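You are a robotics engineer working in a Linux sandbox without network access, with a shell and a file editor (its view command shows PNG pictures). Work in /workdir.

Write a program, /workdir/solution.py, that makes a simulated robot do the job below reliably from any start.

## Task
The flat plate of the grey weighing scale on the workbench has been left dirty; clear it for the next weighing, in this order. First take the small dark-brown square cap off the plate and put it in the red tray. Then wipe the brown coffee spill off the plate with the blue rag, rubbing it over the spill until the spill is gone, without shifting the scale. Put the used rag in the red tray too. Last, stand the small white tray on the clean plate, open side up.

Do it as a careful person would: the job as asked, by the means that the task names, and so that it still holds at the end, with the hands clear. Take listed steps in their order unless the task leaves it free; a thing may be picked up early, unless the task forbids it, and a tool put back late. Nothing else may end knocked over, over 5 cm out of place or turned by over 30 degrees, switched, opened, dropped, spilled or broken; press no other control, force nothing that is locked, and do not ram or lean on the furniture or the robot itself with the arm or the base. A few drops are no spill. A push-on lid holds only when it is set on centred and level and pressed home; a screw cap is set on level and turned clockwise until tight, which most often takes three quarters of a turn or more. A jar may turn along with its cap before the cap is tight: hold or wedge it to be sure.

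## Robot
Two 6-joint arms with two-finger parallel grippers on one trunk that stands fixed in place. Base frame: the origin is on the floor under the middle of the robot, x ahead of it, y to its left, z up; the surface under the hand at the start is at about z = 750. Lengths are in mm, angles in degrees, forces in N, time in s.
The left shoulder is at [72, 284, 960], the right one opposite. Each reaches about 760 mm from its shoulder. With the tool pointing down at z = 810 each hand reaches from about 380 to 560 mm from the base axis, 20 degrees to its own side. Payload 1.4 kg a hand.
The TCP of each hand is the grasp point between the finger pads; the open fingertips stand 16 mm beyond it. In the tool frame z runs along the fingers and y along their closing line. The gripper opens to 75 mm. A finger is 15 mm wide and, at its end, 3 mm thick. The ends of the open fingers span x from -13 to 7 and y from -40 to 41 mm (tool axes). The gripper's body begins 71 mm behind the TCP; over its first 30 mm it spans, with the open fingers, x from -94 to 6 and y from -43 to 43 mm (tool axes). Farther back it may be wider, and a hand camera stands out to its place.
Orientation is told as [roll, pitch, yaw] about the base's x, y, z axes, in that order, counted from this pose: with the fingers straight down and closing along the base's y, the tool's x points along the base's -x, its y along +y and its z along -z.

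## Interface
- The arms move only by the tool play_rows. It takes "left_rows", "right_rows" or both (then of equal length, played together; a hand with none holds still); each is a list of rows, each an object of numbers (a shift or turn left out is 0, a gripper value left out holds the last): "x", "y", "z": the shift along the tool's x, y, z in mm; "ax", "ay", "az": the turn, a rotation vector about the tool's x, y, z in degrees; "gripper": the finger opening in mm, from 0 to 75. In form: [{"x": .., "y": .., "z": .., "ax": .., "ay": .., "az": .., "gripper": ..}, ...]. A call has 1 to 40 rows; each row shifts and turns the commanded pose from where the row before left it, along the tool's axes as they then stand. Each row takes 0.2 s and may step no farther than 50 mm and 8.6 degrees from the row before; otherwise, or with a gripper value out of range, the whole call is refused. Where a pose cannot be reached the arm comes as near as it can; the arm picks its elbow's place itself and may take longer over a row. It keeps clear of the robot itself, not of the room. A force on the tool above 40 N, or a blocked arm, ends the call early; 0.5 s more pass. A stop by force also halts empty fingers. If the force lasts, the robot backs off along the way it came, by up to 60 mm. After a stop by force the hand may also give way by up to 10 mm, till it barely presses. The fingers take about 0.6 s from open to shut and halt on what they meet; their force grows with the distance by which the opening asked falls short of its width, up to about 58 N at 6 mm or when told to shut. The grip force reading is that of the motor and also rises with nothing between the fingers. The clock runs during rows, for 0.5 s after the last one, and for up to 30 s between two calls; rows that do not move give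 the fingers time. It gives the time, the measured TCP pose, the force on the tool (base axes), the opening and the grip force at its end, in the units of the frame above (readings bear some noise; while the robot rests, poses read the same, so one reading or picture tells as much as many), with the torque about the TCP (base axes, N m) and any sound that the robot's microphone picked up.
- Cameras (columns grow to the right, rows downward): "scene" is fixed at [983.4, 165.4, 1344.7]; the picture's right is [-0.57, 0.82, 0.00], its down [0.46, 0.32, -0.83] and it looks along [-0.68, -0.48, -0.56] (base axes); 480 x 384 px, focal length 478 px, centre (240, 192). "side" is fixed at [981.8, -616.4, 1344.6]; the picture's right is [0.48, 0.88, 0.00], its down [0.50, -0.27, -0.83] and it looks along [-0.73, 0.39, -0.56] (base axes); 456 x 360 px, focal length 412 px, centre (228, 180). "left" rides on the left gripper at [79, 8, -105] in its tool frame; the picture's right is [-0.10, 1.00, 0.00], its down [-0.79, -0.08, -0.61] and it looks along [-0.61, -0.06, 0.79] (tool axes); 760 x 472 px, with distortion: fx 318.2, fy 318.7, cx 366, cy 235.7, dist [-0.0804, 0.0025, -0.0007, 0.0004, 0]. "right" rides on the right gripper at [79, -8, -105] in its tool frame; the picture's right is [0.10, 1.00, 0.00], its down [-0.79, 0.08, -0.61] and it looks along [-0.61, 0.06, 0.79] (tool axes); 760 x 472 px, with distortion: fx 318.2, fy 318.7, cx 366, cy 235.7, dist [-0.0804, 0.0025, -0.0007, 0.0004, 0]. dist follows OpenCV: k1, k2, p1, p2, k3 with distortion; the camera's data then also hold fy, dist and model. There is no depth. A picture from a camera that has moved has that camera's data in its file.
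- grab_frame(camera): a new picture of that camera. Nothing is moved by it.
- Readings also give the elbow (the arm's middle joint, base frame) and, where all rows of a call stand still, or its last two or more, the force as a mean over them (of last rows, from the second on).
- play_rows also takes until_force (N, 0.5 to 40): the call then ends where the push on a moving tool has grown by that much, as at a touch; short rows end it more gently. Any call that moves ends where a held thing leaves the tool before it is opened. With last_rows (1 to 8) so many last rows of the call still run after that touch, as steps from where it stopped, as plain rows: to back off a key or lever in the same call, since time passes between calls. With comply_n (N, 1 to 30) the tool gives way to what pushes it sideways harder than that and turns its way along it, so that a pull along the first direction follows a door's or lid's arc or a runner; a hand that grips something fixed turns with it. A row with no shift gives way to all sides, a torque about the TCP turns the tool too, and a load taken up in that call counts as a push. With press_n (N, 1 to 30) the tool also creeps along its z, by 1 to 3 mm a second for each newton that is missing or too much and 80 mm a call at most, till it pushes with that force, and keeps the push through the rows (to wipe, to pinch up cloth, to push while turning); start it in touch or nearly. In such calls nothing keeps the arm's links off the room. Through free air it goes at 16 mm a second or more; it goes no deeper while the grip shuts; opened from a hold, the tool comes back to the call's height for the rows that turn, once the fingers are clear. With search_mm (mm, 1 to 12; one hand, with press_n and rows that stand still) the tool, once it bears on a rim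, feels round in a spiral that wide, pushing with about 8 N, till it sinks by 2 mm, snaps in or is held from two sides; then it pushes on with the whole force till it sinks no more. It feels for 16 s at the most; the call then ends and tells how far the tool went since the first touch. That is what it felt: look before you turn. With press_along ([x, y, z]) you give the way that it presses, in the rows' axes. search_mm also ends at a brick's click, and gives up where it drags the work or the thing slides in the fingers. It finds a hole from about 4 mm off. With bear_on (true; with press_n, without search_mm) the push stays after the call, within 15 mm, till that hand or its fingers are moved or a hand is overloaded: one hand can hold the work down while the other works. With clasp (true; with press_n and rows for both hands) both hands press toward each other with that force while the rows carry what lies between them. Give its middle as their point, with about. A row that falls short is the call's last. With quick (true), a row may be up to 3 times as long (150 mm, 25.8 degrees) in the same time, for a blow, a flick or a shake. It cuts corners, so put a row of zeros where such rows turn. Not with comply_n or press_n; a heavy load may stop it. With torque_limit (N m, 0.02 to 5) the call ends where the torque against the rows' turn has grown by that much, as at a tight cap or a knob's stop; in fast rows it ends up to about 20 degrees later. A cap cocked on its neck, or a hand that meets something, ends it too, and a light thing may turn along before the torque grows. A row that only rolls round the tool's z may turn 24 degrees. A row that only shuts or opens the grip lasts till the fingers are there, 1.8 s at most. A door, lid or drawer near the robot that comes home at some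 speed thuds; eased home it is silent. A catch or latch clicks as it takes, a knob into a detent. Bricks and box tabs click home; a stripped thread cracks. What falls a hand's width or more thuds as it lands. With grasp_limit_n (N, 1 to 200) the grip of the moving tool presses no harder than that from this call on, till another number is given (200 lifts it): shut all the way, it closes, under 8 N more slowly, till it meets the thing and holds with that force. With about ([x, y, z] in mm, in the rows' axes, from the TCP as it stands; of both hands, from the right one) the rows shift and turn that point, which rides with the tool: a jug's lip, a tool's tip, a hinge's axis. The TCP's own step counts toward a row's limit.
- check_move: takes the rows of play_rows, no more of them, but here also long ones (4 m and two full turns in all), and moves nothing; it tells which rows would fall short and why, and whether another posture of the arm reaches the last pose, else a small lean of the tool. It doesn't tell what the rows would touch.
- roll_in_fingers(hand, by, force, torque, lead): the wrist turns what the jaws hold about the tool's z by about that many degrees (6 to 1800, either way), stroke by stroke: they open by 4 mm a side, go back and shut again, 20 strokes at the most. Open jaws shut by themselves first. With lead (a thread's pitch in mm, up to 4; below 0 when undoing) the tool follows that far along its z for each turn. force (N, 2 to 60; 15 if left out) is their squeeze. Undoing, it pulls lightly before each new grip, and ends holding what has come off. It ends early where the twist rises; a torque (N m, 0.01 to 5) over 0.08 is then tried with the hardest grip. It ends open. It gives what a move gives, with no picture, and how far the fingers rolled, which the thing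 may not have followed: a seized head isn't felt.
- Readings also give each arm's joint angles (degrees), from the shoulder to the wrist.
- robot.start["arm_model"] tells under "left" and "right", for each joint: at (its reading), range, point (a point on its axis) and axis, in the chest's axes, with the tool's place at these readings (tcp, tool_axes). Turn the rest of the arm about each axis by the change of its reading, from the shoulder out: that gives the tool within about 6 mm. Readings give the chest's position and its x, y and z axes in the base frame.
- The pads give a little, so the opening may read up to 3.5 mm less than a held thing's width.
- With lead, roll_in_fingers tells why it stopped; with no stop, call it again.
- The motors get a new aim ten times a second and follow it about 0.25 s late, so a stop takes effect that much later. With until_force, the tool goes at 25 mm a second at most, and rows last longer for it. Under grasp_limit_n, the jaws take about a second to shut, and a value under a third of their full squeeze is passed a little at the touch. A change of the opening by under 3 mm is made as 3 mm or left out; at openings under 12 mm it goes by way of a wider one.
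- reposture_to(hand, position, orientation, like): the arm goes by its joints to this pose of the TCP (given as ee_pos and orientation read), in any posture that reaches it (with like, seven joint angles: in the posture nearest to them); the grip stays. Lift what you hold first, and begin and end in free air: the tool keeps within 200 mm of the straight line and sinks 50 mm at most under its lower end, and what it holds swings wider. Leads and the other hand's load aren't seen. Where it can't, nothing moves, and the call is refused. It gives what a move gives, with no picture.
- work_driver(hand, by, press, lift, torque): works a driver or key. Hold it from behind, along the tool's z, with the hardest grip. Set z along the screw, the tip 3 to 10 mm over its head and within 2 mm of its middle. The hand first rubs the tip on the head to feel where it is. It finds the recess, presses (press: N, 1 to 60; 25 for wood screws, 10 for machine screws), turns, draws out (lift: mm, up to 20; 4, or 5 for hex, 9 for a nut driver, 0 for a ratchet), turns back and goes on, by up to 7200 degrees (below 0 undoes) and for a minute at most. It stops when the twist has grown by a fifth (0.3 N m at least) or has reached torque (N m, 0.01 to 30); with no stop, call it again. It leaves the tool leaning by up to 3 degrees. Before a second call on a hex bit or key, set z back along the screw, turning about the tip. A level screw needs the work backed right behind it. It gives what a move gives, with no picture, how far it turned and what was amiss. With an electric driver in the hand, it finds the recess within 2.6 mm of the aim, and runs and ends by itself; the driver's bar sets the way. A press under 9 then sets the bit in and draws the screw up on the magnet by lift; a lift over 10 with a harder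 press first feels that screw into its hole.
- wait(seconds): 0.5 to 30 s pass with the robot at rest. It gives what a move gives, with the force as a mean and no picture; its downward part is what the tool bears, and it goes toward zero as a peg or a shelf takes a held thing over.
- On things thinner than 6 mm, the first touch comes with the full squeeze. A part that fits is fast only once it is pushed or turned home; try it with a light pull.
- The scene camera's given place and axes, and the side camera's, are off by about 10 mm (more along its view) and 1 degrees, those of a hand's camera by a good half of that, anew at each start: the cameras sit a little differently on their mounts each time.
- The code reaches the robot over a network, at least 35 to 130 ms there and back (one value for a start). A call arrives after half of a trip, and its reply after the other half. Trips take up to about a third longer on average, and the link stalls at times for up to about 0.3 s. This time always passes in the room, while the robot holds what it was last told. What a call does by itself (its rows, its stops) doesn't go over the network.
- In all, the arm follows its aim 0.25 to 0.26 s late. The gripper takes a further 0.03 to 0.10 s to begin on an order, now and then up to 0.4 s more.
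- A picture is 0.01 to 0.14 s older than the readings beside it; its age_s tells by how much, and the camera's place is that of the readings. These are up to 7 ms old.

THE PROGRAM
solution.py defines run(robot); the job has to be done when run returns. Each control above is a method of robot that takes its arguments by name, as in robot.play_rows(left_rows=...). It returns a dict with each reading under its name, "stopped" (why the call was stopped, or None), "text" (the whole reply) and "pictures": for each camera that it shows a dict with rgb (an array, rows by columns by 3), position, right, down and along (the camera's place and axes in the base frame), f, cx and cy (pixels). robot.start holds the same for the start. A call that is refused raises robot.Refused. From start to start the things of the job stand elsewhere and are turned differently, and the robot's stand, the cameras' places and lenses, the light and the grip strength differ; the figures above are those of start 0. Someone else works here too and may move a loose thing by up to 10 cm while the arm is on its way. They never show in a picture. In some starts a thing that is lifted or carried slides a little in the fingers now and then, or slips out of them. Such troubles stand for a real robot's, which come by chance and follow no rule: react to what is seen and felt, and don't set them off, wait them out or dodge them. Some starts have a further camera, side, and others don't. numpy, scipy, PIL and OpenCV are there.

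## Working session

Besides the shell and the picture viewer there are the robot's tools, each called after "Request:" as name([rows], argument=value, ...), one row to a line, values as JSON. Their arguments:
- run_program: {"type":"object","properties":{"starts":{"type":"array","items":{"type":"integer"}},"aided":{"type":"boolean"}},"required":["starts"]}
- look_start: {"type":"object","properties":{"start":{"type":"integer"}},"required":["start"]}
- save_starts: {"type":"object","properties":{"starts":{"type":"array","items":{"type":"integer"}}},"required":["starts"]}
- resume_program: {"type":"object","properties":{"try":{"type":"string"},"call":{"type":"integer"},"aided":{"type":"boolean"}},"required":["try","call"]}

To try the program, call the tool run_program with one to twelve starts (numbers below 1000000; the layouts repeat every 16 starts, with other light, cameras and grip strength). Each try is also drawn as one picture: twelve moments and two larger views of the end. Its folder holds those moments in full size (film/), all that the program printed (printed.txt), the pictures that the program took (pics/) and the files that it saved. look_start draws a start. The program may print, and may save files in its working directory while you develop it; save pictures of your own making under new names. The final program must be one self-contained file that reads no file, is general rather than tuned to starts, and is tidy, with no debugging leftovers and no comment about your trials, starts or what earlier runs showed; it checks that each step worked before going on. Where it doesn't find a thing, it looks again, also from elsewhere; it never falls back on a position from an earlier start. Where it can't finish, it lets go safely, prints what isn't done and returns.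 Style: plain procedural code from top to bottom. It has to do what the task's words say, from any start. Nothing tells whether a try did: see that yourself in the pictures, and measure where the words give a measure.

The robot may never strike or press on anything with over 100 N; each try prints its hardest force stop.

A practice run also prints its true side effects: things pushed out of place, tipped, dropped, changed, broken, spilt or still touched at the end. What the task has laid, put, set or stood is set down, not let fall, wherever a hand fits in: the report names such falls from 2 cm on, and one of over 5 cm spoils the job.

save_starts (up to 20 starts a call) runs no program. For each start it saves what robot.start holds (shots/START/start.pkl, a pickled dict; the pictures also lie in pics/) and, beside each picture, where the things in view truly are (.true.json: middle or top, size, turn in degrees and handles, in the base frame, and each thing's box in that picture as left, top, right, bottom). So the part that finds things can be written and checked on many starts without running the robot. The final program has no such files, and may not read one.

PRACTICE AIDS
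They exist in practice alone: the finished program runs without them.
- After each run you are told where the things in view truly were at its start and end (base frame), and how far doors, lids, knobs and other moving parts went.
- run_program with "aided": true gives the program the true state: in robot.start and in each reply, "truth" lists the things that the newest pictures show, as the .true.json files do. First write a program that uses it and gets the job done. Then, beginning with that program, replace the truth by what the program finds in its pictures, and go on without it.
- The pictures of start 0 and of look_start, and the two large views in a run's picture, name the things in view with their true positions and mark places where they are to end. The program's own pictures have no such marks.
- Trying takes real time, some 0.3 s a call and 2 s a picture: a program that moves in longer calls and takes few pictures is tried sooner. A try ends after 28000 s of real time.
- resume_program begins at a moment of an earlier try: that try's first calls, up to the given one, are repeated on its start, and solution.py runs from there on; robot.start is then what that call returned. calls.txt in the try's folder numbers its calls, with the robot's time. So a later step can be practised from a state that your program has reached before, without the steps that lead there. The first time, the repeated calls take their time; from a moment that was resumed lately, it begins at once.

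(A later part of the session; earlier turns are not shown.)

```bash
cd /workdir && grep -v "search\|wide\|   fit \|^lock\|^       scale\|^       white" runs/021_start18/log.txt | sed 's/ tilt .*//; s/\[ */[/g; s/  */ /g' | cut -c1-200 | sed -n 1,130p
```

```text
guess red tray 0.62846226 [240. -235. 750. 0. 0. 0.]
guess scale 0.8299962 [408. -323. 750. 0. 0. 180.]
guess spill 0.9969845 [420. -355. 768. 0. 0. 0.]
guess white tray 0.9051906 [632. -407. 750. 0. 0. 48.]
guess rag 0.84020776 [228. -395. 750. 0. 0. 0.]
===== find the scale
 option 0.03 [273.6 180. 977.8] [244.8 -29.4 17.7 29.4 0. 0. 0. ]
 check 0 0 6 7 every row is in reach
 [2] 5.1 move [286.1 124.8 976. ] [37.7 0.4 0.2 0. ] off [0.1 0.3 1.8] F [3.2, -3.1, 2.5] gap 75.0 0.0 
 [3] 6.5 move [273.3 181. 980.2] [29.1 0. -0.2 0. ] off [0.3 -1. -2.4] F [4.6, -2.4, 1.7] gap 75.0 0.1 
 option -8.05 [255.9 -291.1 930. ] [195.9 2.6 -30.1 -17.7 -0. 15. 0. ]
 check 0 0 4 5 every row is in reach
 [6] 9.3 move [257.3 -293.3 933. ] [-16.7 -0.1 14.3 -0. ] off [-1.4 2.2 -3. ] F [1.3, -1.6, 1.9] gap 75.0 0.2 
 option -5.78 [281.2 -315.2 970. ] [221.5 -3.9 9.9 26.8 0. 0. -0. ]
 check 0 0 3 4 every row is in reach
 [9] 13.9 move [277.6 -313.7 963.9] [25.9 0.6 1.7 0. ] off [3.6 -1.5 6.1] F [-3.0, 0.1, -2.5] gap 75.0 0.0 
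 [10] 14.7 move [280.4 -315. 969.7] [26.7 0. 0.1 0. ] off [0.8 -0.2 0.3] F [0.9, 1.5, -2.1] gap 75.0 0.1 
 option -6.63 [367.8 -310.7 930. ] [307.8 -2. -30.1 92.4 0. -20. 0. ]
 check 0 0 5 6 every row is in reach
 [13] 20.4 move [351.7 -310.8 939.4] [79.1 -1. -16.1 0.1] off [-1.4 -1.2 -1.5] F [-6.5, 1.1, -2.6] gap 75.0 0.0 
 [14] 21.6 move [367.6 -310.9 930.5] [92.5 -0.3 -20.1 0. ] off [0.2 0.2 -0.5] F [-4.9, 2.6, -1.1] gap 75.0 0.1 
 option -9.48 [334.9 -368.3 970. ] [283. -14. 9.9 10.2 0. 0. -0. ]
 check 0 0 6 7 every row is in reach
 [17] 27.8 move [348.1 -348.7 957.2] [38. 0.4 -7. -0. ] off [-1.1 -1.8 -0.4] F [-1.8, 0.1, -0.2] gap 75.0 0.0 
 [18] 29.6 move [334.1 -368.9 970.8] [10.2 -0.1 -0.1 0. ] off [0.8 0.6 -0.8] F [-5.7, 1.6, -3.2] gap 75.0 0.0 
 option -5.55 [290.7 -375. 970. ] [242.4 -18. 9.9 38.2 0. 0. 0. ]
 check 0 0 2 3 every row is in reach
 [21] 34.0 move [294.2 -376.8 968.4] [37.3 0.3 0.5 0. ] off [-3.5 1.8 1.6] F [6.7, 0.0, 2.4] gap 75.0 0.0 
 option -5.46 [237.2 -230.3 930. ] [190.3 21.5 -30.1 0. 0. 15. -0. ]
 check 0 0 6 7 every row is in reach
 [24] 39.2 move [267.7 -270.4 945.2] [13. -0.3 9.2 -0. ] off [-0.7 0.4 -2.4] F [-1.2, -1.8, -0.1] gap 75.0 0.0 
 [25] 40.6 move [235.7 -231.7 931.2] [0.3 0. 15.1 0. ] off [1.5 1.4 -1.2] F [1.4, -0.2, 1.5] gap 75.0 0.0 
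 [27] look ['scale', 'red tray'] dq [0.4 -2.9 0. -1.6 -3.6 3.4 0.7] tcp err [9.2 7.2 4.8] mount [0. -0.1 0.2 4.1 -1.5 -4.3]
 red tray [258.8 -228.8 750. 0.1 0. 4.8] err [38.8 6.2 -0. ] yaw 4.8 rel [-64.8 308. 0.2]
===== put the cap in the red tray
 [28] look ['scale', 'red tray'] dq [0.4 -3.1 0. -1.4 -3.8 3.2 0.7] tcp err [7.9 6.5 4.5] mount [0. -0.1 0.2 4.1 -1.5 -4.3]
 red tray [257.7 -228.7 750. 0.1 0. 4.7] err [37.7 6.3 0. ] yaw 4.7 rel [-65.6 307.6 0.4]
 [29] look ['scale', 'red tray'] dq [0.4 -3.3 0. -1.2 -4. 3. 0.8] tcp err [7. 5.9 4.4] mount [0. -0.2 0.2 4.2 -1.5 -4.3]
 red tray [257.2 -228.8 750. 0.1 0. 4.7] err [37.2 6.2 0. ] yaw 4.7 rel [-66.2 307.2 0.5]
 cap -0.0 [481.3 -334.6 763. 0. 0. 165. ]
 cap -0.0 [479.3 -332.6 747. 0. 0. 165. ]
 cap None 
 option -9.92 [457.4 -344.4 890. ] [399.6 -6.4 -70.1 0. -0. -20. -0. ]
 check 0 0 7 8 every row is in reach
 [31] 51.1 move [368.4 -270.4 922. ] [-0.7 -3.6 -7.4 0.2] off [2.9 2.2 -12.5] F [-6.7, -0.9, -1.4] gap 75.0 0.0 
 [32] 52.9 move [458.3 -351.1 900.3] [-0.1 -1.6 -19.4 0.3] off [-0.9 6.7 -10.3] F [-5.5, 1.2, -1.1] gap 75.0 0.1 
 [33] 53.8 move [460.9 -345.6 891.8] [-0.3 -0.4 -20.4 0.1] off [-3.6 1.3 -1.8] F [2.5, -1.4, 2.0] gap 75.0 0.0 
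 [34] look [] dq [0.4 -3.3 0. -1.2 -4. 3. 0.8] tcp err [10.2 -5. 26.2] mount [0. -0.2 0.2 4.2 -1.5 -4.3]
 cap -0.01 [399.3 -346.6 763. 0. 0. 90. ]
 cap -0.01 [405.3 -346.6 747. 0. 0. 90. ]
 cap None 
 option -7.02 [554.7 -421.7 890. ] [509.2 -13.8 -70.1 0. -0. -20. -0. ]
 check 0 0 4 5 every row is in reach
 [36] 57.6 move [555.3 -423.3 894.3] [0.8 -0.6 -20. 0.1] off [-0.6 1.5 -4.3] F [-14.4, 3.8, -1.5] gap 75.0 0.0 
 [37] look [] dq [0.4 -3.3 0. -1.2 -4. 3. 0.8] tcp err [7.3 -7.2 32.4] mount [0. -0.2 0.2 4.2 -1.5 -4.3]
 cap 0.0 [477.3 -346.6 763. 0. 0. 0. ]
 cap 0.0 [477.3 -346.6 747. 0. 0. 0. ]
 cap None 
 option -9.05 [555. -285.1 890. ] [495. 1.7 -70.1 -30.2 -0. -20. -0. ]
 check 0 0 5 6 every row is in reach
 [39] 61.4 move [559.3 -306.9 880.8] [-24.7 1.5 -19.1 -0.2] off [-1.2 -5.4 10. ] F [12.8, -1.1, 0.5] gap 75.0 0.0 
 [40] 62.2 move [556.8 -284.1 890. ] [-29.9 0.8 -20.1 -0.1] off [-1.8 -1.1 0. ] F [5.5, 0.4, -0.3] gap 75.0 0.1 
 [41] look [] dq [0.4 -3.3 0. -1.2 -4. 3. 0.8] tcp err [10.2 -0.3 31.5] mount [0. -0.2 0.2 4.2 -1.5 -4.3]
 cap -0.0 [461.3 -340.6 763. 0. 0. 60. ]
 cap -0.0 [467.3 -342.6 747. 0. 0. 60. ]
 cap None 
 option -9.82 [520.6 -471.1 890. ] [491.1 -20.4 -70.1 -11.7 -0. -20. -0. ]
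 check 0 0 6 7 every row is in reach
 [43] 66.2 move [534.6 -413.3 890.5] [-18.1 -2.4 -20. 0.4] off [6.1 2.5 -0.5] F [4.5, -0.4, -0.2] gap 75.0 0.1 
 [44] 67.6 move [519. -476.1 891.6] [-11.4 -1.2 -20.3 0.2] off [1.5 5. -1.6] F [6.4, -1.8, -1.3] gap 75.0 0.0 
 [45] 68.4 move [520.4 -472.4 891. ] [-11.4 -0.1 -19.9 0. ] off [0.2 1.3 -1. ] F [-5.1, 0.3, -1.5] gap 75.0 0.1 
 [46] look [] dq [0.4 -3.3 0. -1.2 -4. 3. 0.8] tcp err [6.9 -10.2 31.3] mount [0. -0.2 0.2 4.2 -1.5 -4.3]
 cap 0.0 [477.3 -346.6 763. 0. 0. 0. ]
 cap 0.0 [477.3 -346.6 747. 0. 0. 0. ]
 cap None 
 option -9.63 [490.7 -226.6 890. ] [436.7 9.7 -70.1 13.2 0. -20. 0. ]
 check 0 0 8 9 every row is in reach
 [48] 72.3 move [526.5 -340.3 886. ] [0. 2.1 -20.7 -0.4] off [-4.3 -3.6 4.5] F [0.2, 0.2, -0.3] gap 75.0 0.1 
 [49] 74.5 move [492.8 -219.7 888.7] [12.5 1.4 -21.4 -0.3] off [-2. -6.8 1.3] F [7.2, 1.2, 0.3] gap 75.0 0.1 
 [50] 75.3 move [491.2 -225. 889. ] [13.3 0.3 -20.7 -0. ] off [-0.5 -1.6 1. ] F [0.1, 0.3, -0.6] gap 75.0 0.1 
 [51] look [] dq [0.4 -3.3 0. -1.2 -4. 3. 0.8] tcp err [11.1 2.6 27.8] mount [0. -0.2 0.2 4.2 -1.5 -4.3]
 cap 0.0 [477.3 -346.6 763. 0. 0. 0. ]
 cap 0.0 [477.3 -346.6 747. 0. 0. 0. ]
 cap None 
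 option -10.09 [343.7 -439.1 890. ] [315.8 -26.1 -70.1 -9.1 0. 0. 0. ]
 check 0 0 9 10 every row is in reach
 [53] 79.2 move [443. -346.9 884.5] [5.6 -2.3 -11.2 0.2] off [-1.6 6. 4.9] F [8.7, 0.0, -1.1] gap 75.0 0.0 
 [54] 81.4 move [360. -432. 883.7] [-4.8 -2.8 -2.2 0.1] off [5.2 8. 6.2] F [3.9, -1.7, -0.8] gap 75.0 0.0 
 [55] 82.4 move [340.3 -441.6 887.8] [-8.3 -1.4 0. -0. ] off [3.4 2.5 2.2] F [1.4, -0.3, -0.8] gap 75.0 0.0 
 [56] look [] dq [0.4 -3.3 0. -1.2 -4. 3. 0.8] tcp err [4.8 -14.3 12.8] mount [0. -0.2 0.2 4.2 -1.5 -4.3]
 cap 0.42 [369.3 -336.6 763. 0. 0. 0. ]
 cap 0.43 [377.3 -332.6 747. 0. 0. 0. ]
 cap [368.5 -337.3 768. 0. 0. 176. ] err [3.5 -23.3 -0. ] yaw 0.0 rel [-27.8 114.9 0.1]
 [57] look [] dq [0.4 -3.3 0. -1.2 -4. 3. 0.8] tcp err [4.8 -14.3 12.8] mount [0. -0.2 0.2 4.2 -1.5 -4.3]
 cap 0.44 [368.5 -337.3 763. 0. 0. 0. ]
 cap 0.41 [378.5 -333.3 747. 0. 0. 0. ]
 cap [368.5 -337.3 768. 0. 0. 176. ] err [3.5 -23.3 -0. ] yaw 0.0 rel [-27.8 114.9 0.1]
 option 0.03 [365.5 -337.1 826. ] [307.6 -6.9 -134.1 2.9 0. 0. -0. ]
 check 0 0 4 16 every row is in reach
 [59] 86.6 move [372. -331.3 861.5] [0.6 2.7 -2. -0. ] off [-6.5 -5.8 -4.5] F [5.7, 0.3, -0.4] gap 75.0 0.1 
 [60] 87.4 move [368.4 -335.8 860.3] [3.1 0.7 -1.3 -0. ] off [-2.9 -1.3 -3.3] F [0.7, 0.1, -0.4] gap 75.0 0.1 
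 [61] look [] dq [0.4 -3.3 0. -1.2 -4. 3. 0.8] tcp err [11.6 -6.1 13.1] mount [0. -0.2 0.2 4.2 -1.5 -4.3]
 cap 0.36 [388.5 -319.3 763. 0. 0. 0. ]
 cap 0.32 [396.5 -319.3 747. 0. 0. 0. ]
 cap [388.5 -320.8 768. 0. 0. 176. ] err [23.5 -6.8 -0. ] yaw 0.0 rel [-10.9 95.2 0.1]
 approach cap 25.927784324928346
 option 0.0 [385.5 -320.6 826. ] [326. -3.6 -134.1 -0.4 0. 0. -0. ]
 check 0 0 1 13 every row is in reach
 [63] 89.3 move [381.5 -318.7 853. ] [-0.1 0.4 0.7 0. ] off [4. -1.9 3.9] F [-5.7, -1.1, -0.6] gap 75.0 0.1 
 [64] 90.1 move [386.7 -319.8 857.6] [-0.5 0. 0.1 0. ] off [-1.2 -0.9 -0.6] F [-0.1, -0.1, -0.1] gap 75.0 0.0 
 [65] look [] dq [0.4 -3.3 0. -1.2 -4. 3. 0.8] tcp err [12. -4.5 13.6] mount [0. -0.2 0.2 4.2 -1.5 -4.3]
 cap 0.86 [390.5 -320.8 763. 0. 0. 0. ]
 cap 0.82 [396.5 -322.8 747. 0. 0. 0. ]
 cap [389. -322.3 768. 0. 0. 0. ] err [24. -8.3 -0. ] yaw 4.0 rel [-12.4 94.7 0.1]
 approach cap 2.663242966320674
 [66] 92.0 move [385.6 -320.5 858.1] [-0.3 -0.2 0.3 -0. ] off F [-4.1, -0.4, -0.6] gap 56.0 0.1 
 [67] 92.8 move [386.9 -322.7 857.9] [3.2 -0.1 0.1 -0. ] off [-0.9 0.3 -0.9] F [-2.2, 0.4, -0.5] gap 56.0 0.1 
 close in cap 0.0
 [68] 94.2 move [391.3 -322.7 825.3] [3.7 -0.2 -0.8 0. ] off [-5.3 0.3 -4.1] F [-3.7, 0.0, 2.9] gap 56.0 0.0 
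 [69] 95.0 move [386. -322.1 818.9] [4.2 0.1 -0.1 -0. ] off [0. -0.2 2.3] F [-5.1, 0.5, 1.6] gap 56.0 0.0 
 [70] look [] dq [0.4 -3.3 0. -1.2 -4. 3. 0.8] tcp err [14.9 -4.6 13.3] mount [0. -0.2 0.2 4.2 -1.5 -4.3]
 cap 0.81 [389. -318.3 763. 0. 0. 0. ]
 cap 0.71 [405. -316.3 747. 0. 0. 90. ]
 cap [389.8 -318.3 768. 0. 0. 0. ] err [24.8 -4.3 -0. ] yaw 4.0 rel [-8.4 94. 0.1]
 close in cap 4.0697051490249265
 [71] 97.0 move [388.4 -318.9 798.8] [3.6 -0.2 0.1 -0. ] off [-1.7 0.6 -6.8] F [0.5, -0.9, 6.2] gap 56.0 0.1 
 [72] 97.8 move [389. -319. 798.2] [3.7 -0.3 -0. 0. ] off [-2.3 0.7 -6.3] F [1.6, -0.3, 9.0] gap 55.9 0.1 
 [73] 98.6 move [389.1 -319.7 797.7] [3.3 -0.2 -0.2 0. ] off [-2.3 1.4 -5.7] F [1.8, -0.2, 11.5] gap 55.9 0.0 
 [74] 99.4 move [389.5 -318.5 797.4] [3. -0.4 -0.4 0. ] off [-2.8 0.2 -5.4] F [5.6, -0.4, 16.2] gap 55.9 0.0 
 [75] 100.2 move [389.3 -319.3 797.1] [3.1 -0.3 -0.4 0. ] off [-2.5 0.9 -5.1] F [5.7, -0.8, 17.6] gap 55.9 0.1 
```

View /workdir/runs/021_start18/film.png

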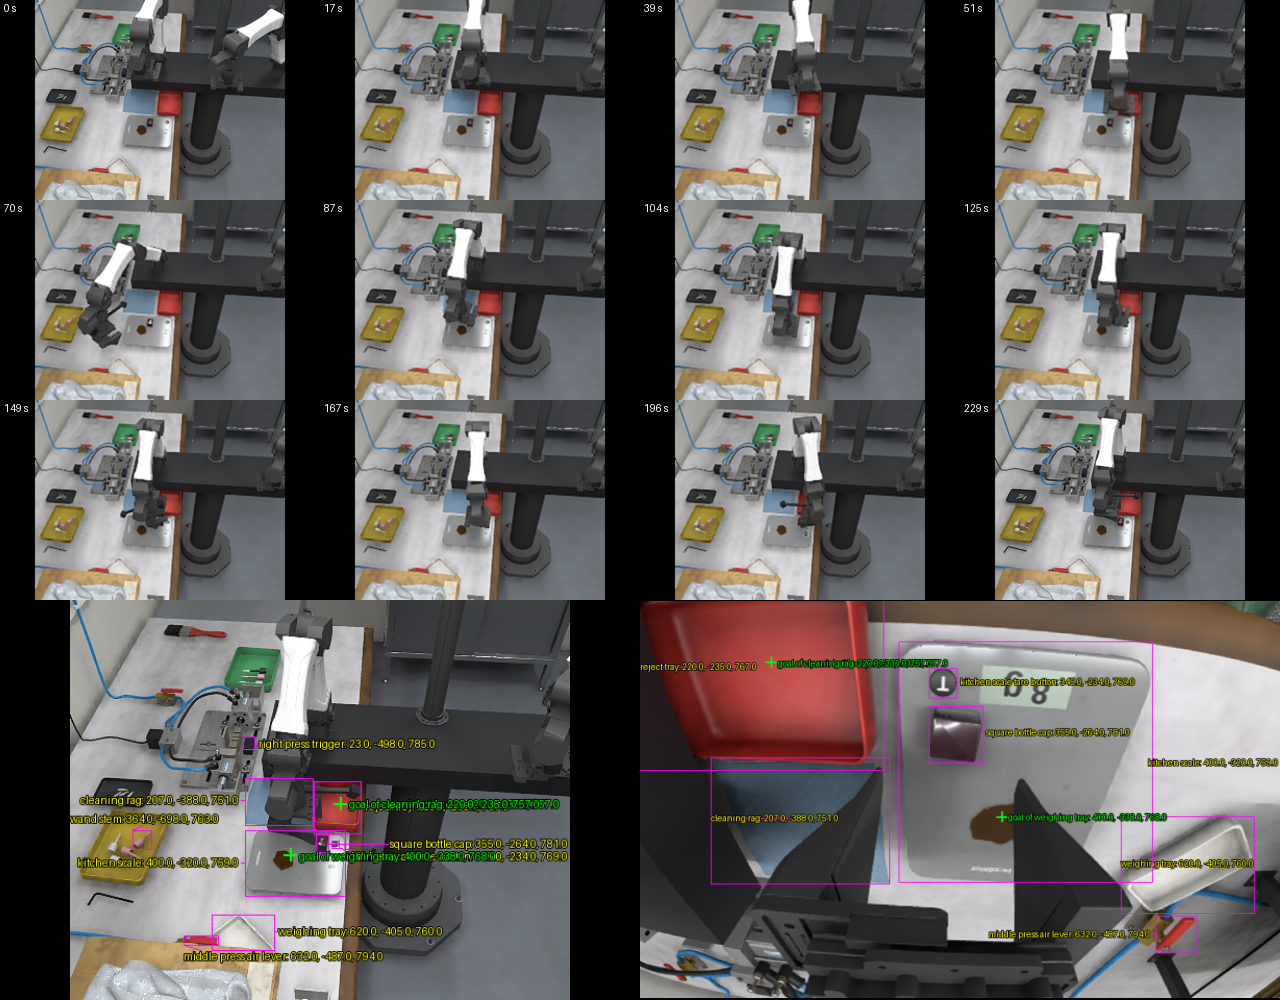

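```bash
cd /workdir && sed -n 1,95p runs/021_start18/log.txt | grep -v "option\|check " | sed 's/ tilt .*//; s/\[ */[/g; s/  */ /g; s/np.float64//g' | cut -c1-220; ls runs/021_start18/pics | head -30; grep -c . runs/021_start18/log.txt; ls runs | grep -E "start(2|18|34|50)$"
```

```text
guess red tray 0.62846226 [240. -235. 750. 0. 0. 0.]
guess scale 0.8299962 [408. -323. 750. 0. 0. 180.]
guess spill 0.9969845 [420. -355. 768. 0. 0. 0.]
guess white tray 0.9051906 [632. -407. 750. 0. 0. 48.]
guess rag 0.84020776 [228. -395. 750. 0. 0. 0.]
===== find the scale
 [2] 5.1 move [286.1 124.8 976. ] [37.7 0.4 0.2 0. ] off [0.1 0.3 1.8] F [3.2, -3.1, 2.5] gap 75.0 0.0 
 [3] 6.5 move [273.3 181. 980.2] [29.1 0. -0.2 0. ] off [0.3 -1. -2.4] F [4.6, -2.4, 1.7] gap 75.0 0.1 
 [6] 9.3 move [257.3 -293.3 933. ] [-16.7 -0.1 14.3 -0. ] off [-1.4 2.2 -3. ] F [1.3, -1.6, 1.9] gap 75.0 0.2 
lock 0.6911665 [-3.1 -6. 0.1] [232. -235. 750. 0. 0. 0.] {'red tray': ((0.6451612903225806), (0.6451612903225806))} [-0.1 -0.1 0. -0.1 -0.1 -0.7 -0.1]
lock 0.6829678 [-3.1 -3. 0.1] [224. -231. 750. 0. 0. 0.] {'red tray': ((0.6451612903225806), (0.6451612903225806))} [-0.1 -0.2 0. -0.2 -0.2 -0.9 -0.1]
lock 0.6776927 [-6.1 -9. 0.1] [248. -227. 750. 0. 0. 0.] {'red tray': ((0.6612903225806451), (0.6612903225806451))} [-0.2 -0.2 0. -0.2 -0.3 -1.1 -0.1]
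lock 0.67338437 [-6.1 -3. 0.1] [228. -223. 750. 0. 0. 0.] {'red tray': ((0.6451612903225806), (0.6451612903225806))} [-0.1 -0.1 0. -0.1 -0.1 -0.9 -0.1]
 [9] 13.9 move [277.6 -313.7 963.9] [25.9 0.6 1.7 0. ] off [3.6 -1.5 6.1] F [-3.0, 0.1, -2.5] gap 75.0 0.0 
 [10] 14.7 move [280.4 -315. 969.7] [26.7 0. 0.1 0. ] off [0.8 -0.2 0.3] F [0.9, 1.5, -2.1] gap 75.0 0.1 
lock 0.6838474 [-0.1 -6. 0.1] [234.6 -238.7 750. 0. 0. 6. ] {'red tray': ((0.6612903225806451), (0.6612903225806451))} [-0.1 -0. 0. -0.2 -0. -0.8 -0. ]
lock 0.68257713 [-3.1 -3. 0.1] [222.6 -230.7 750. 0. 0. 6. ] {'red tray': ((0.6612903225806451), (0.6612903225806451))} [-0.1 0. 0. -0.1 0. -1. -0. ]
lock 0.6758506 [-0.1 -3. 0.1] [226.6 -242.7 750. 0. 0. 6. ] {'red tray': ((0.6612903225806451), (0.6612903225806451))} [-0. -0.1 0. -0.2 -0.1 -0.8 -0. ]
lock 0.6699898 [-3.1 -6. 0.1] [234.6 -226.7 750. 0. 0. 6. ] {'red tray': ((0.6612903225806451), (0.6612903225806451))} [-0.1 -0. 0. -0.1 -0. -1. 0. ]
 [13] 20.4 move [351.7 -310.8 939.4] [79.1 -1. -16.1 0.1] off [-1.4 -1.2 -1.5] F [-6.5, 1.1, -2.6] gap 75.0 0.0 
 [14] 21.6 move [367.6 -310.9 930.5] [92.5 -0.3 -20.1 0. ] off [0.2 0.2 -0.5] F [-4.9, 2.6, -1.1] gap 75.0 0.1 
lock 0.6442305 [-0.1 -3. 0.1] [221.4 -237.7 750. 0. 0. 6. ] {'red tray': ((0.6451612903225806), (0.7096774193548387))} [-0.1 -0.1 0. -0. 0.2 -1.7 -0. ]
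lock 0.63590974 [2.9 -6. 0.1] [229.4 -229.7 750. 0. 0. 6. ] {'red tray': ((0.6451612903225806), (0.7096774193548387))} [-0.1 -0.1 0. -0. 0.4 -1.5 0.1]
lock 0.62857294 [-3.1 0. 0.1] [217.4 -245.7 750. 0. 0. 0. ] {'red tray': ((0.6129032258064516), (0.7096774193548387))} [-0.1 -0.1 0. -0. 0.2 -1.7 0. ]
lock 0.6226525 [2.9 -3. 0.1] [233.4 -241.7 750. 0. 0. 6. ] {'red tray': ((0.6451612903225806), (0.7096774193548387))} [-0.1 -0.1 0. -0.1 0.2 -1.7 -0. ]
 [17] 27.8 move [348.1 -348.7 957.2] [38. 0.4 -7. -0. ] off [-1.1 -1.8 -0.4] F [-1.8, 0.1, -0.2] gap 75.0 0.0 
 [18] 29.6 move [334.1 -368.9 970.8] [10.2 -0.1 -0.1 0. ] off [0.8 0.6 -0.8] F [-5.7, 1.6, -3.2] gap 75.0 0.0 
lock 0.28666723 [-6.1 -9. 0.1] [244. -231. 750. 0. 0. 6.] {'red tray': ((0.3709677419354839), (0.3709677419354839))} [-0.1 -0. 0. -0. 0.3 -0.8 0.2]
lock 0.2815709 [-6.1 -6. 0.1] [236. -231. 750. 0. 0. 6.] {'red tray': ((0.3709677419354839), (0.3709677419354839))} [-0.1 0. 0. 0. 0.3 -0.8 0.1]
lock 0.28095013 [-3.1 -6. 0.1] [232. -239. 750. 0. 0. 0.] {'red tray': ((0.3548387096774194), (0.3548387096774194))} [-0.1 -0. 0. -0. 0.3 -0.8 0.2]
lock 0.27676678 [-3.1 -9. 0.1] [244. -239. 750. 0. 0. 0.] {'red tray': ((0.3709677419354839), (0.3709677419354839))} [-0.2 -0.2 0. -0.1 0. -1. 0.2]
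 [21] 34.0 move [294.2 -376.8 968.4] [37.3 0.3 0.5 0. ] off [-3.5 1.8 1.6] F [6.7, 0.0, 2.4] gap 75.0 0.0 
lock 0.6793556 [-0.1 -9. 0.1] [238.8 -240.6 750. 0. 0. 6. ] {'red tray': ((0.6451612903225806), (0.6451612903225806))} [-0.1 0.1 0. -0. 0.4 -1.1 0.1]
lock 0.6740586 [-3.1 -6. 0.1] [226.8 -228.6 750. 0. 0. 6. ] {'red tray': ((0.6451612903225806), (0.6451612903225806))} [-0.1 0. 0. -0.1 0.3 -1.3 0. ]
lock 0.6652876 [-3.1 -9. 0.1] [238.8 -224.6 750. 0. 0. 6. ] {'red tray': ((0.6451612903225806), (0.6451612903225806))} [-0.1 0. 0. -0.1 0.3 -1.3 0.1]
lock 0.6622212 [-0.1 -6. 0.1] [226.8 -244.6 750. 0. 0. 6. ] {'red tray': ((0.6451612903225806), (0.6451612903225806))} [-0.1 0.1 0. -0. 0.3 -1.2 -0. ]
 [24] 39.2 move [267.7 -270.4 945.2] [13. -0.3 9.2 -0. ] off [-0.7 0.4 -2.4] F [-1.2, -1.8, -0.1] gap 75.0 0.0 
 [25] 40.6 move [235.7 -231.7 931.2] [0.3 0. 15.1 0. ] off [1.5 1.4 -1.2] F [1.4, -0.2, 1.5] gap 75.0 0.0 
lock 0.7063215 [5.9 -9. 0.1] [257.3 -241.3 750. 0. 0. 6. ] {'red tray': ((0.7580645161290323), (0.9516129032258065))} [0.4 -2.7 0. -1.9 -3.4 4.1 0.7]
lock 0.67471874 [2.9 -9. 0.1] [253.3 -233.3 750. 0. 0. 6. ] {'red tray': ((0.7580645161290323), (0.9516129032258065))} [0.4 -2.7 0. -1.9 -3.4 3.8 0.7]
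lock 0.65652764 [-0.1 -9. 0.1] [249.3 -225.3 750. 0. 0. 6. ] {'red tray': ((0.6290322580645161), (0.6290322580645161))} [-0. -0.1 0. -0.2 0.2 0. -0.1]
lock 0.64802325 [2.9 -3. 0.1] [229.3 -241.3 750. 0. 0. 6. ] {'red tray': ((0.6290322580645161), (0.6290322580645161))} [0. -0.2 0. -0.1 0.1 -0.1 -0.1]
 wide scale 0.2 0.17 [485. -350.5 750. 0. 0. 90. ]
 search scale 0.1 (array([485. , -350.5, 750. , 0. , 0. , 90. ]), True)
 search red tray 0.79 (array([261.1, -230. , 750. , 0. , 0. , 5.2]), False)
 search white tray -1.0 None
 fit {'scale': array([0.2, 0.4]), 'red tray': array([0.7, 0.9])}
 [27] look ['scale', 'red tray'] dq [0.4 -2.9 0. -1.6 -3.6 3.4 0.7] tcp err [9.2 7.2 4.8] mount [0. -0.1 0.2 4.1 -1.5 -4.3]
 scale [480.2 -347.2 750. -0.1 -0. 89.2] err [80.2 -27.2 -0. ] yaw -90.8 rel [0. 0. 0.]
 red tray [258.8 -228.8 750. 0.1 0. 4.8] err [38.8 6.2 -0. ] yaw 4.8 rel [-64.8 308. 0.2]
===== put the cap in the red tray
 search scale 0.22 (array([480.2, -347.2, 750. , -0.1, -0. , 89.2]), False)
 wide red tray 0.77 0.45 [258.8 -228.8 750. 0. 0. 3. ]
 search red tray 0.78 (array([258.8, -228.8, 750. , 0.1, 0. , 4.8]), False)
 search white tray -1.0 None
 fit {'scale': array([0.2, 0.4]), 'red tray': array([0.7, 0.9])}
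 [28] look ['scale', 'red tray'] dq [0.4 -3.1 0. -1.4 -3.8 3.2 0.7] tcp err [7.9 6.5 4.5] mount [0. -0.1 0.2 4.1 -1.5 -4.3]
 scale [478.4 -346.7 750. -0.1 -0. 89. ] err [78.4 -26.7 -0. ] yaw -91.0 rel [0. 0. 0.]
 red tray [257.7 -228.7 750. 0.1 0. 4.7] err [37.7 6.3 0. ] yaw 4.7 rel [-65.6 307.6 0.4]
 search scale 0.23 (array([478.4, -346.7, 750. , -0.1, -0. , 89. ]), False)
 search red tray 0.79 (array([257.7, -228.7, 750. , 0.1, 0. , 4.7]), False)
 search white tray -1.0 None
 fit {'scale': array([0.2, 0.4]), 'red tray': array([0.7, 0.9])}
 [29] look ['scale', 'red tray'] dq [0.4 -3.3 0. -1.2 -4. 3. 0.8] tcp err [7. 5.9 4.4] mount [0. -0.2 0.2 4.2 -1.5 -4.3]
 scale [477.3 -346.6 750. -0.2 -0. 89. ] err [77.3 -26.6 -0. ] yaw -91.0 rel [0. 0. 0.]
 red tray [257.2 -228.8 750. 0.1 0. 4.7] err [37.2 6.2 0. ] yaw 4.7 rel [-66.2 307.2 0.5]
 cap -0.0 [481.3 -334.6 763. 0. 0. 165. ]
 cap -0.0 [479.3 -332.6 747. 0. 0. 165. ]
 cap None 
 [31] 51.1 move [368.4 -270.4 922. ] [-0.7 -3.6 -7.4 0.2] off [2.9 2.2 -12.5] F [-6.7, -0.9, -1.4] gap 75.0 0.0 
 [32] 52.9 move [458.3 -351.1 900.3] [-0.1 -1.6 -19.4 0.3] off [-0.9 6.7 -10.3] F [-5.5, 1.2, -1.1] gap 75.0 0.1 
 [33] 53.8 move [460.9 -345.6 891.8] [-0.3 -0.4 -20.4 0.1] off [-3.6 1.3 -1.8] F [2.5, -1.4, 2.0] gap 75.0 0.0 
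 search scale -0.33 None
 search red tray 0.0 None
 search white tray -1.0 None
 [34] look [] dq [0.4 -3.3 0. -1.2 -4. 3. 0.8] tcp err [10.2 -5. 26.2] mount [0. -0.2 0.2 4.2 -1.5 -4.3]
 cap -0.01 [399.3 -346.6 763. 0. 0. 90. ]
 cap -0.01 [405.3 -346.6 747. 0. 0. 90. ]
 cap None 
000_left.json
000_left.png
000_right.json
000_right.png
000_scene.json
000_scene.png
000_side.json
000_side.png
005_right.json
005_right.png
008_right.json
008_right.png
013_right.json
013_right.png
018_right.json
018_right.png
023_right.json
023_right.png
027_right.json
027_right.png
032_right.json
032_right.png
033_right.json
033_right.png
035_right.json
035_right.png
036_right.json
036_right.png
042_right.json
042_right.png
535
010_start2
011_start2
016_start18
017_start34
019_start34
019_start50
021_start18
```

```bash
cd /workdir && cat dev/sheet.py; python3 dev/sheet.py 3 0.7 runs/021_start18/pics/005_right.png runs/021_start18/pics/008_right.png runs/021_start18/pics/013_right.png runs/021_start18/pics/023_right.png runs/021_start18/pics/027_right.png runs/021_start18/v027.jpg; grep -h "^lock" runs/019_start34/log.txt runs/019_start50/log.txt runs/016_start18/log.txt runs/019_start33/log.txt runs/019_start16/log.txt runs/019_start19/log.txt | sed 's/np.float64//g; s/  */ /g' | cut -c1-200
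```

```text
import cv2,numpy as np,sys,glob
def sheet(ims,cols,out,scale=1.0,labels=None):
    ims=[cv2.resize(i,None,fx=scale,fy=scale,interpolation=cv2.INTER_AREA if scale<1 else cv2.INTER_CUBIC) for i in ims]
    h=max(i.shape[0] for i in ims);w=max(i.shape[1] for i in ims)
    rows=(len(ims)+cols-1)//cols
    M=np.zeros((rows*h,cols*w,3),np.uint8)
    for k,i in enumerate(ims):
        i=np.ascontiguousarray(i)
        cv2.putText(i,str(labels[k] if labels else k),(4,16),0,0.5,(0,255,255),1)
        M[k//cols*h:k//cols*h+i.shape[0],k%cols*w:k%cols*w+i.shape[1]]=i
    cv2.imwrite(out,M)
if __name__=='__main__':
    cols=int(sys.argv[1]);sc=float(sys.argv[2]);fs=sys.argv[3:]
    sheet([cv2.imread(f) for f in fs],cols,'dev/t.png',sc,[f.split('/')[-1][:-4] for f in fs])
lock 0.6895352 [-3.1 -6. 0.2] [ 231. -232. 750. 0. 0. 6.] {'red tray': ((0.6451612903225806), (0.6451612903225806))} [-0.1 0.1 0. 0.1 0.5 -1.3 0. ]
lock 0.662547 [-3.1 -3. 0.2] [ 219. -236. 750. 0. 0. 6.] {'red tray': ((0.6451612903225806), (0.6451612903225806))} [-0.1 0.2 0. 0.2 0.5 -1.4 -0. ]
lock 0.6617757 [-3.1 -9. 0.2] [ 239. -232. 750. 0. 0. 6.] {'red tray': ((0.6451612903225806), (0.6451612903225806))} [-0.1 0.1 0. 0.1 0.5 -1.3 0.1]
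lock 0.6486833 [-0.1 -6. 0.2] [ 231. -248. 750. 0. 0. 6.] {'red tray': ((0.6451612903225806), (0.6451612903225806))} [-0.1 0.2 0. 0.2 0.7 -1.2 -0. ]
lock 0.6347823 [-6.1 -9. 0.2] [ 253.9 -225.6 750. 0. 0. 6. ] {'red tray': ((0.5483870967741935), (0.5645161290322581))} [-0.1 0.1 0. -0. 0.4 -0.6 -0.1]
lock 0.5965124 [-3.1 -9. 0.2] [ 249.9 -233.6 750. 0. 0. 6. ] {'red tray': ((0.5483870967741935), (0.5645161290322581))} [-0.1 0.1 0. 0. 0.5 -0.6 -0.1]
lock 0.58770967 [-3.1 -3. 0.2] [ 225.9 -229.6 750. 0. 0. 0. ] {'red tray': ((0.5483870967741935), (0.5645161290322581))} [-0.1 -0. 0. 0. 0.2 -0.8 -0.1]
lock 0.58315253 [-3.1 -6. 0.2] [ 233.9 -233.6 750. 0. 0. 6. ] {'red tray': ((0.5483870967741935), (0.5645161290322581))} [-0.1 -0. 0. -0. 0.2 -0.7 -0.2]
lock 0.6954527 [-0.1 -6. 0.2] [ 236.7 -238.9 750. 0. 0. 6. ] {'red tray': ((0.6774193548387096), (0.6774193548387096))} [-0.1 -0. 0. -0.1 0.2 -0.8 -0. ]
lock 0.69181293 [-0.1 -9. 0.2] [ 252.7 -230.9 750. 0. 0. 6. ] {'red tray': ((0.6774193548387096), (0.6774193548387096))} [-0.1 -0.1 0. -0.1 0.2 -0.7 0. ]
lock 0.6873623 [-3.1 -9. 0.2] [ 248.7 -222.9 750. 0. 0. 6. ] {'red tray': ((0.6774193548387096), (0.6774193548387096))} [-0.1 -0.1 0. -0.1 0.2 -0.8 0. ]
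lock 0.68539447 [-3.1 -3. 0.2] [ 224.7 -230.9 750. 0. 0. 6. ] {'red tray': ((0.6774193548387096), (0.6774193548387096))} [-0.1 -0. 0. -0.1 0.1 -1. -0. ]
lock 0.23251542 [-6.1 -6. 0.2] [ 243. -240. 750. 0. 0. 90.] {'red tray': ((0.3064516129032258), (0.3548387096774194))} [-0.3 0.4 0. 0.9 2.5 -3. 0. ]
lock 0.22580364 [-6.1 -3. 0.2] [ 235. -232. 750. 0. 0. 90.] {'red tray': ((0.3225806451612903), (0.3548387096774194))} [-0.3 0.2 0. 0.9 2.3 -3.3 -0. ]
lock 0.22552659 [-6.1 -9. 0.2] [ 251. -244. 750. 0. 0. 90.] {'red tray': ((0.27419354838709675), (0.3548387096774194))} [-0.1 -0. 0. 0.1 0.3 -0.5 0.3]
lock 0.21939482 [-6.1 0. 0.2] [ 227. -224. 750. 0. 0. 90.] {'red tray': ((0.3064516129032258), (0.3548387096774194))} [-0.3 0.3 0. 1. 2.5 -3. -0. ]
lock 0.642551 [-0.1 -3. 0.2] [ 225.5 -238.5 750. 0. 0. 6. ] {'red tray': ((0.5806451612903226), (0.7096774193548387))} [-0.1 -0. 0. 0. 0.3 -1.4 -0. ]
lock 0.6113075 [ 2.9 -3. 0.2] [ 233.5 -238.5 750. 0. 0. 6. ] {'red tray': ((0.5806451612903226), (0.7096774193548387))} [-0.1 -0. 0. 0. 0.3 -1.4 0. ]
lock 0.6078558 [-6.1 -9. 0.2] [ 217.5 -210.5 750. 0. 0. 96. ] {'red tray': ((0.6290322580645161), (1.0))} [-0.4 -1.7 0. -0.3 1.2 -7.3 0.4]
lock 0.60374147 [ 2.9 -6. 0.2] [ 233.5 -226.5 750. 0. 0. 6. ] {'red tray': ((0.5967741935483871), (0.7096774193548387))} [-0.1 0. 0. 0. 0.4 -1.5 0.1]
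lock 0.68951595 [-6.1 -9. 0.2] [ 252.1 -227.1 750. 0. 0. 0. ] {'red tray': ((0.6451612903225806), (0.6774193548387096))} [-0.2 -0.4 0. -0.3 -0.2 -1. -0.1]
lock 0.68494123 [-6.1 -3. 0.2] [ 228.1 -223.1 750. 0. 0. 0. ] {'red tray': ((0.6451612903225806), (0.6774193548387096))} [-0.1 -0.3 0. -0.2 -0.2 -1.2 -0.2]
lock 0.67523557 [-6.1 -6. 0.2] [ 236.1 -223.1 750. 0. 0. 0. ] {'red tray': ((0.6612903225806451), (0.6774193548387096))} [-0.1 -0.1 0. -0.2 -0.1 -1.1 -0.1]
lock 0.6585166 [-3.1 -3. 0.2] [ 224.1 -231.1 750. 0. 0. 0. ] {'red tray': ((0.6451612903225806), (0.6774193548387096))} [-0.1 -0.1 0. -0.1 -0. -1.1 -0.2]
lock 0.36529082 [-3.1 -9. 0.2] [ 253. -236. 750. 0. 0. 6.] {'red tray': ((0.3870967741935484), (0.3870967741935484))} [-0.2 0.2 0. -0.2 0.3 -1.7 0.7]
lock 0.35804784 [-3.1 -3. 0.2] [ 225. -240. 750. 0. 0. 6.] {'red tray': ((0.3870967741935484), (0.3870967741935484))} [-0.1 0.4 0. -0.1 0.6 -1.5 0.5]
lock 0.3579268 [-0.1 -9. 0.2] [ 253. -252. 750. 0. 0. 6.] {'red tray': ((0.3870967741935484), (0.3870967741935484))} [-0.2 0.4 0. -0.2 0.5 -1.5 0.6]
lock 0.35628748 [-3.1 -6. 0.2] [ 237. -240. 750. 0. 0. 6.] {'red tray': ((0.3870967741935484), (0.3870967741935484))} [-0.1 0.3 0. -0.2 0.4 -1.7 0.6]
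lock 0.64972776 [-0.1 -3. 0.2] [ 223. -239.1 750. 0. 0. 6. ] {'red tray': ((0.6129032258064516), (0.7096774193548387))} [-0.1 0.1 0. 0.1 0.6 -1.4 0. ]
lock 0.6200818 [-3.1 0. 0.2] [ 215. -247.1 750. 0. 0. 6. ] {'red tray': ((0.6129032258064516), (0.7096774193548387))} [-0. 0.1 0. 0.2 0.6 -1.4 -0. ]
lock 0.6175487 [-3.1 -3. 0.2] [ 215. -235.1 750. 0. 0. 6. ] {'red tray': ((0.6129032258064516), (0.7096774193548387))} [-0. -0.1 0. 0.1 0.7 -1.3 0.1]
lock 0.6096053 [-6.1 0. 0.2] [ 207. -243.1 750. 0. 0. 6. ] {'red tray': ((0.6129032258064516), (0.7096774193548387))} [ 0. -0.1 0. 0.2 0.8 -1.2 0.1]
lock 0.62365496 [-3.1 -9. 0.2] [ 244.9 -224.8 750. 0. 0. 0. ] {'red tray': ((0.6129032258064516), (0.6129032258064516))} [-0.2 -0.2 0. -0.3 -0.3 -1.1 -0.1]
lock 0.6162816 [-3.1 -6. 0.2] [ 232.9 -228.8 750. 0. 0. 0. ] {'red tray': ((0.6129032258064516), (0.6129032258064516))} [-0.2 -0. 0. -0.2 -0.1 -1.2 -0.2]
lock 0.6126131 [-0.1 -6. 0.2] [ 232.9 -236.8 750. 0. 0. 6. ] {'red tray': ((0.6129032258064516), (0.6129032258064516))} [-0.1 -0.1 0. -0.1 -0.1 -1. -0.3]
lock 0.6008315 [-3.1 -3. 0.2] [ 224.9 -228.8 750. 0. 0. 0. ] {'red tray': ((0.6129032258064516), (0.6129032258064516))} [-0.1 -0.3 0. -0.2 -0.3 -0.8 -0.1]
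lock 0.5371508 [-3.1 0. 0.2] [ 218. -234.1 750. 0. 0. 0. ] {'red tray': ((0.5806451612903226), (0.5806451612903226))} [-0.1 -0.4 0. -0.2 -0.1 -1.2 0.1]
lock 0.5356492 [-0.1 6. 0.2] [ 202. -242.1 750. 0. 0. 0. ] {'red tray': ((0.5806451612903226), (0.5806451612903226))} [-0.1 -0.3 0. -0.1 0.1 -1.1 0. ]
lock 0.5355322 [-3.1 -3. 0.2] [ 226. -234.1 750. 0. 0. 0. ] {'red tray': ((0.5806451612903226), (0.5806451612903226))} [-0.1 -0.3 0. -0.2 -0. -1.1 0.1]
lock 0.53334117 [-0.1 3. 0.2] [ 210. -242.1 750. 0. 0. 0. ] {'red tray': ((0.5806451612903226), (0.5806451612903226))} [-0.1 -0.4 0. -0.1 0. -1. 0. ]
lock 0.61694777 [-0.1 3. 0.2] [ 228.2 -254.5 750. 0. 0. 0. ] {'red tray': ((0.7096774193548387), (0.7096774193548387))} [-0.3 -0.6 0. -0.3 -0.8 -1.3 0. ]
lock 0.6048745 [-0.1 6. 0.2] [ 228.2 -262.5 750. 0. 0. 0. ] {'red tray': ((0.6935483870967742), (0.6935483870967742))} [-0.3 -0.5 0. -0.3 -0.8 -1.5 -0. ]
lock 0.59826547 [-0.1 0. 0.2] [ 228.2 -246.5 750. 0. 0. 0. ] {'red tray': ((0.6935483870967742), (0.6935483870967742))} [-0.3 -0.5 0. -0.3 -0.7 -1.4 0.1]
lock 0.59586656 [-0.1 -3. 0.2] [ 232.2 -234.5 750. 0. 0. 6. ] {'red tray': ((0.5645161290322581), (0.7258064516129032))} [-0.1 -1. 0. -0.4 -0.8 -0.3 0.1]
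lock 0.5962389 [ 2.9 -6. 0.1] [ 240. -234. 750. 0. 0. 6.] {'red tray': ((0.5161290322580645), (0.6129032258064516))} [-0.1 0.9 0. 0. 0.4 -1.9 -0.1]
lock 0.51359296 [ 2.9 -9. 0.1] [ 240. -222. 750. 0. 0. 6.] {'red tray': ((0.4838709677419355), (0.6451612903225806))} [-0. -0.6 0. -0. 0.1 -0.5 0. ]
lock 0.5047658 [-0.1 0. 0.1] [ 232. -246. 750. 0. 0. 0.] {'red tray': ((0.5645161290322581), (0.5645161290322581))} [-0.1 0.4 0. 0.2 0.8 -0.7 -0. ]
lock 0.5040896 [-0.1 -3. 0.1] [ 228. -238. 750. 0. 0. 6.] {'red tray': ((0.5645161290322581), (0.5645161290322581))} [-0. -0.1 0. 0.1 0.3 -0.7 -0. ]
lock 0.671412 [ 2.9 -6. 0.1] [ 234.7 -233.1 750. 0. 0. 6. ] {'red tray': ((0.6612903225806451), (0.6612903225806451))} [-0. -0.1 0. -0.1 -0. -0.1 -0.1]
lock 0.66709507 [ 2.9 -3. 0.1] [ 230.7 -241.1 750. 0. 0. 6. ] {'red tray': ((0.6612903225806451), (0.6612903225806451))} [ 0. -0.2 0. -0.1 -0.1 0. -0. ]
lock 0.65650743 [-0.1 -6. 0.1] [ 230.7 -225.1 750. 0. 0. 6. ] {'red tray': ((0.6774193548387096), (0.6774193548387096))} [-0. -0.2 0. -0.1 -0.2 -0.2 -0.1]
lock 0.6469317 [-3.1 0. 0.1] [ 214.7 -233.1 750. 0. 0. 0. ] {'red tray': ((0.6774193548387096), (0.6774193548387096))} [-0. -0.2 0. -0.1 -0.3 -0. 0.1]
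lock 0.66246295 [ 2.9 -6. 0.1] [ 240.6 -230. 750. 0. 0. 6. ] {'red tray': ((0.6935483870967742), (0.7096774193548387))} [-0.1 -0.8 0. -0.5 -1. -1.2 0. ]
lock 0.61159325 [-0.1 3. 0.1] [ 228.6 -254. 750. 0. 0. 0. ] {'red tray': ((0.6935483870967742), (0.7096774193548387))} [-0.2 -0.1 0. -0.3 -0.7 -1.7 -0. ]
lock 0.6096299 [ 2.9 -3. 0.1] [ 240.6 -238. 750. 0. 0. 6. ] {'red tray': ((0.7096774193548387), (0.7096774193548387))} [-0.1 -0.4 0. -0.4 -0.7 -1.3 -0. ]
lock 0.6011322 [-0.1 0. 0.1] [ 228.6 -246. 750. 0. 0. 0. ] {'red tray': ((0.6935483870967742), (0.7096774193548387))} [-0.2 -0.2 0. -0.4 -0.8 -1.8 0. ]
lock 0.6959521 [-6.1 -9. 0.2] [ 252. -227. 750. 0. 0. 0.] {'red tray': ((0.6935483870967742), (1.0))} [ 0.3 -9.9 0. 2.5 -9.2 0.6 -0.2]
lock 0.6884296 [-3.1 -6. 0.2] [ 232. -235. 750. 0. 0. 0.] {'red tray': ((0.7096774193548387), (0.7096774193548387))} [-0.2 -0.5 0. 0.1 -0.5 -0.4 -0.1]
lock 0.6877476 [-6.1 -3. 0.2] [ 228. -223. 750. 0. 0. 0.] {'red tray': ((0.6774193548387096), (0.6774193548387096))} [-0.1 -0.2 0. -0. -0.2 -0.4 0. ]
lock 0.6812311 [-3.1 -3. 0.2] [ 224. -231. 750. 0. 0. 0.] {'red tray': ((0.6935483870967742), (0.6935483870967742))} [-0.2 -0.4 0. 0.1 -0.4 -0.4 -0.1]
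lock 0.81247866 [-2.8 -3. -0.2] [255. 111. 750. 0. 0. 126.] {'red tray': ((0.8225806451612904), (0.9354838709677419))} [ 0.2 0.6 0. -1.3 -0.7 2.2 -0.2]
lock 0.7841598 [-5.8 0. -0.2] [263. 127. 750. 0. 0. 126.] {'red tray': ((0.8225806451612904), (0.9354838709677419))} [ 0.2 0.6 0. -1.4 -0.7 2.5 -0.2]
lock 0.78220326 [-5.8 -3. -0.2] [267. 111. 750. 0. 0. 126.] {'red tray': ((0.8225806451612904), (0.9354838709677419))} [ 0.2 0.6 0. -1.4 -0.8 2.6 -0.2]
lock 0.7779122 [-2.8 0. -0.2] [251. 127. 750. 0. 0. 126.] {'red tray': ((0.8064516129032258), (0.9193548387096774))} [ 0.2 0.5 0. -1.2 -0.6 2.1 -0.1]
lock 0.9144644 [-2.9 0. -0.2] [ 253. -229. 750. 0. 0. 0.] {'red tray': ((1.0), (1.0))} [ 0.1 -1.1 0. -0.6 -2. 0.1 0.1]
lock 0.9135379 [ 0.1 0. -0.2] [ 257. -237. 750. 0. 0. 0.] {'red tray': ((1.0), (1.0))} [ 0.1 -1.1 0. -0.6 -2. -0. 0.1]
lock 0.9113827 [ 0.1 -3. -0.2] [ 265. -233. 750. 0. 0. 0.] {'red tray': ((1.0), (1.0))} [ 0.1 -1.1 0. -0.6 -1.9 0.2 0.1]
lock 0.91131514 [ 3.1 -3. -0.2] [ 265. -241. 750. 0. 0. 0.] {'red tray': ((1.0), (1.0))} [ 0.1 -1.1 0. -0.6 -2. 0.2 0.1]
lock 0.7212563 [-3. -9. -0.] [ 291. -232. 750. 0. 0. 6.] {'red tray': ((0.7096774193548387), (0.7258064516129032))} [-0.1 -1. 0. -0.6 -1.8 -1.5 0.1]
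lock 0.7028899 [ 0. 0. -0.] [ 251. -236. 750. 0. 0. 0.] {'red tray': ((0.7096774193548387), (0.7258064516129032))} [-0.1 -0.8 0. -0.5 -1.5 -1.3 -0. ]
lock 0.69421184 [ 0. -9. -0.] [ 283. -244. 750. 0. 0. 0.] {'red tray': ((0.7096774193548387), (0.7258064516129032))} [-0.1 -1.1 0. -0.6 -2. -1.5 0.1]
lock 0.6935776 [ 0. 3. -0.] [ 239. -232. 750. 0. 0. 0.] {'red tray': ((0.7096774193548387), (0.7258064516129032))} [-0.1 -0.9 0. -0.5 -1.6 -1.5 -0.1]
```

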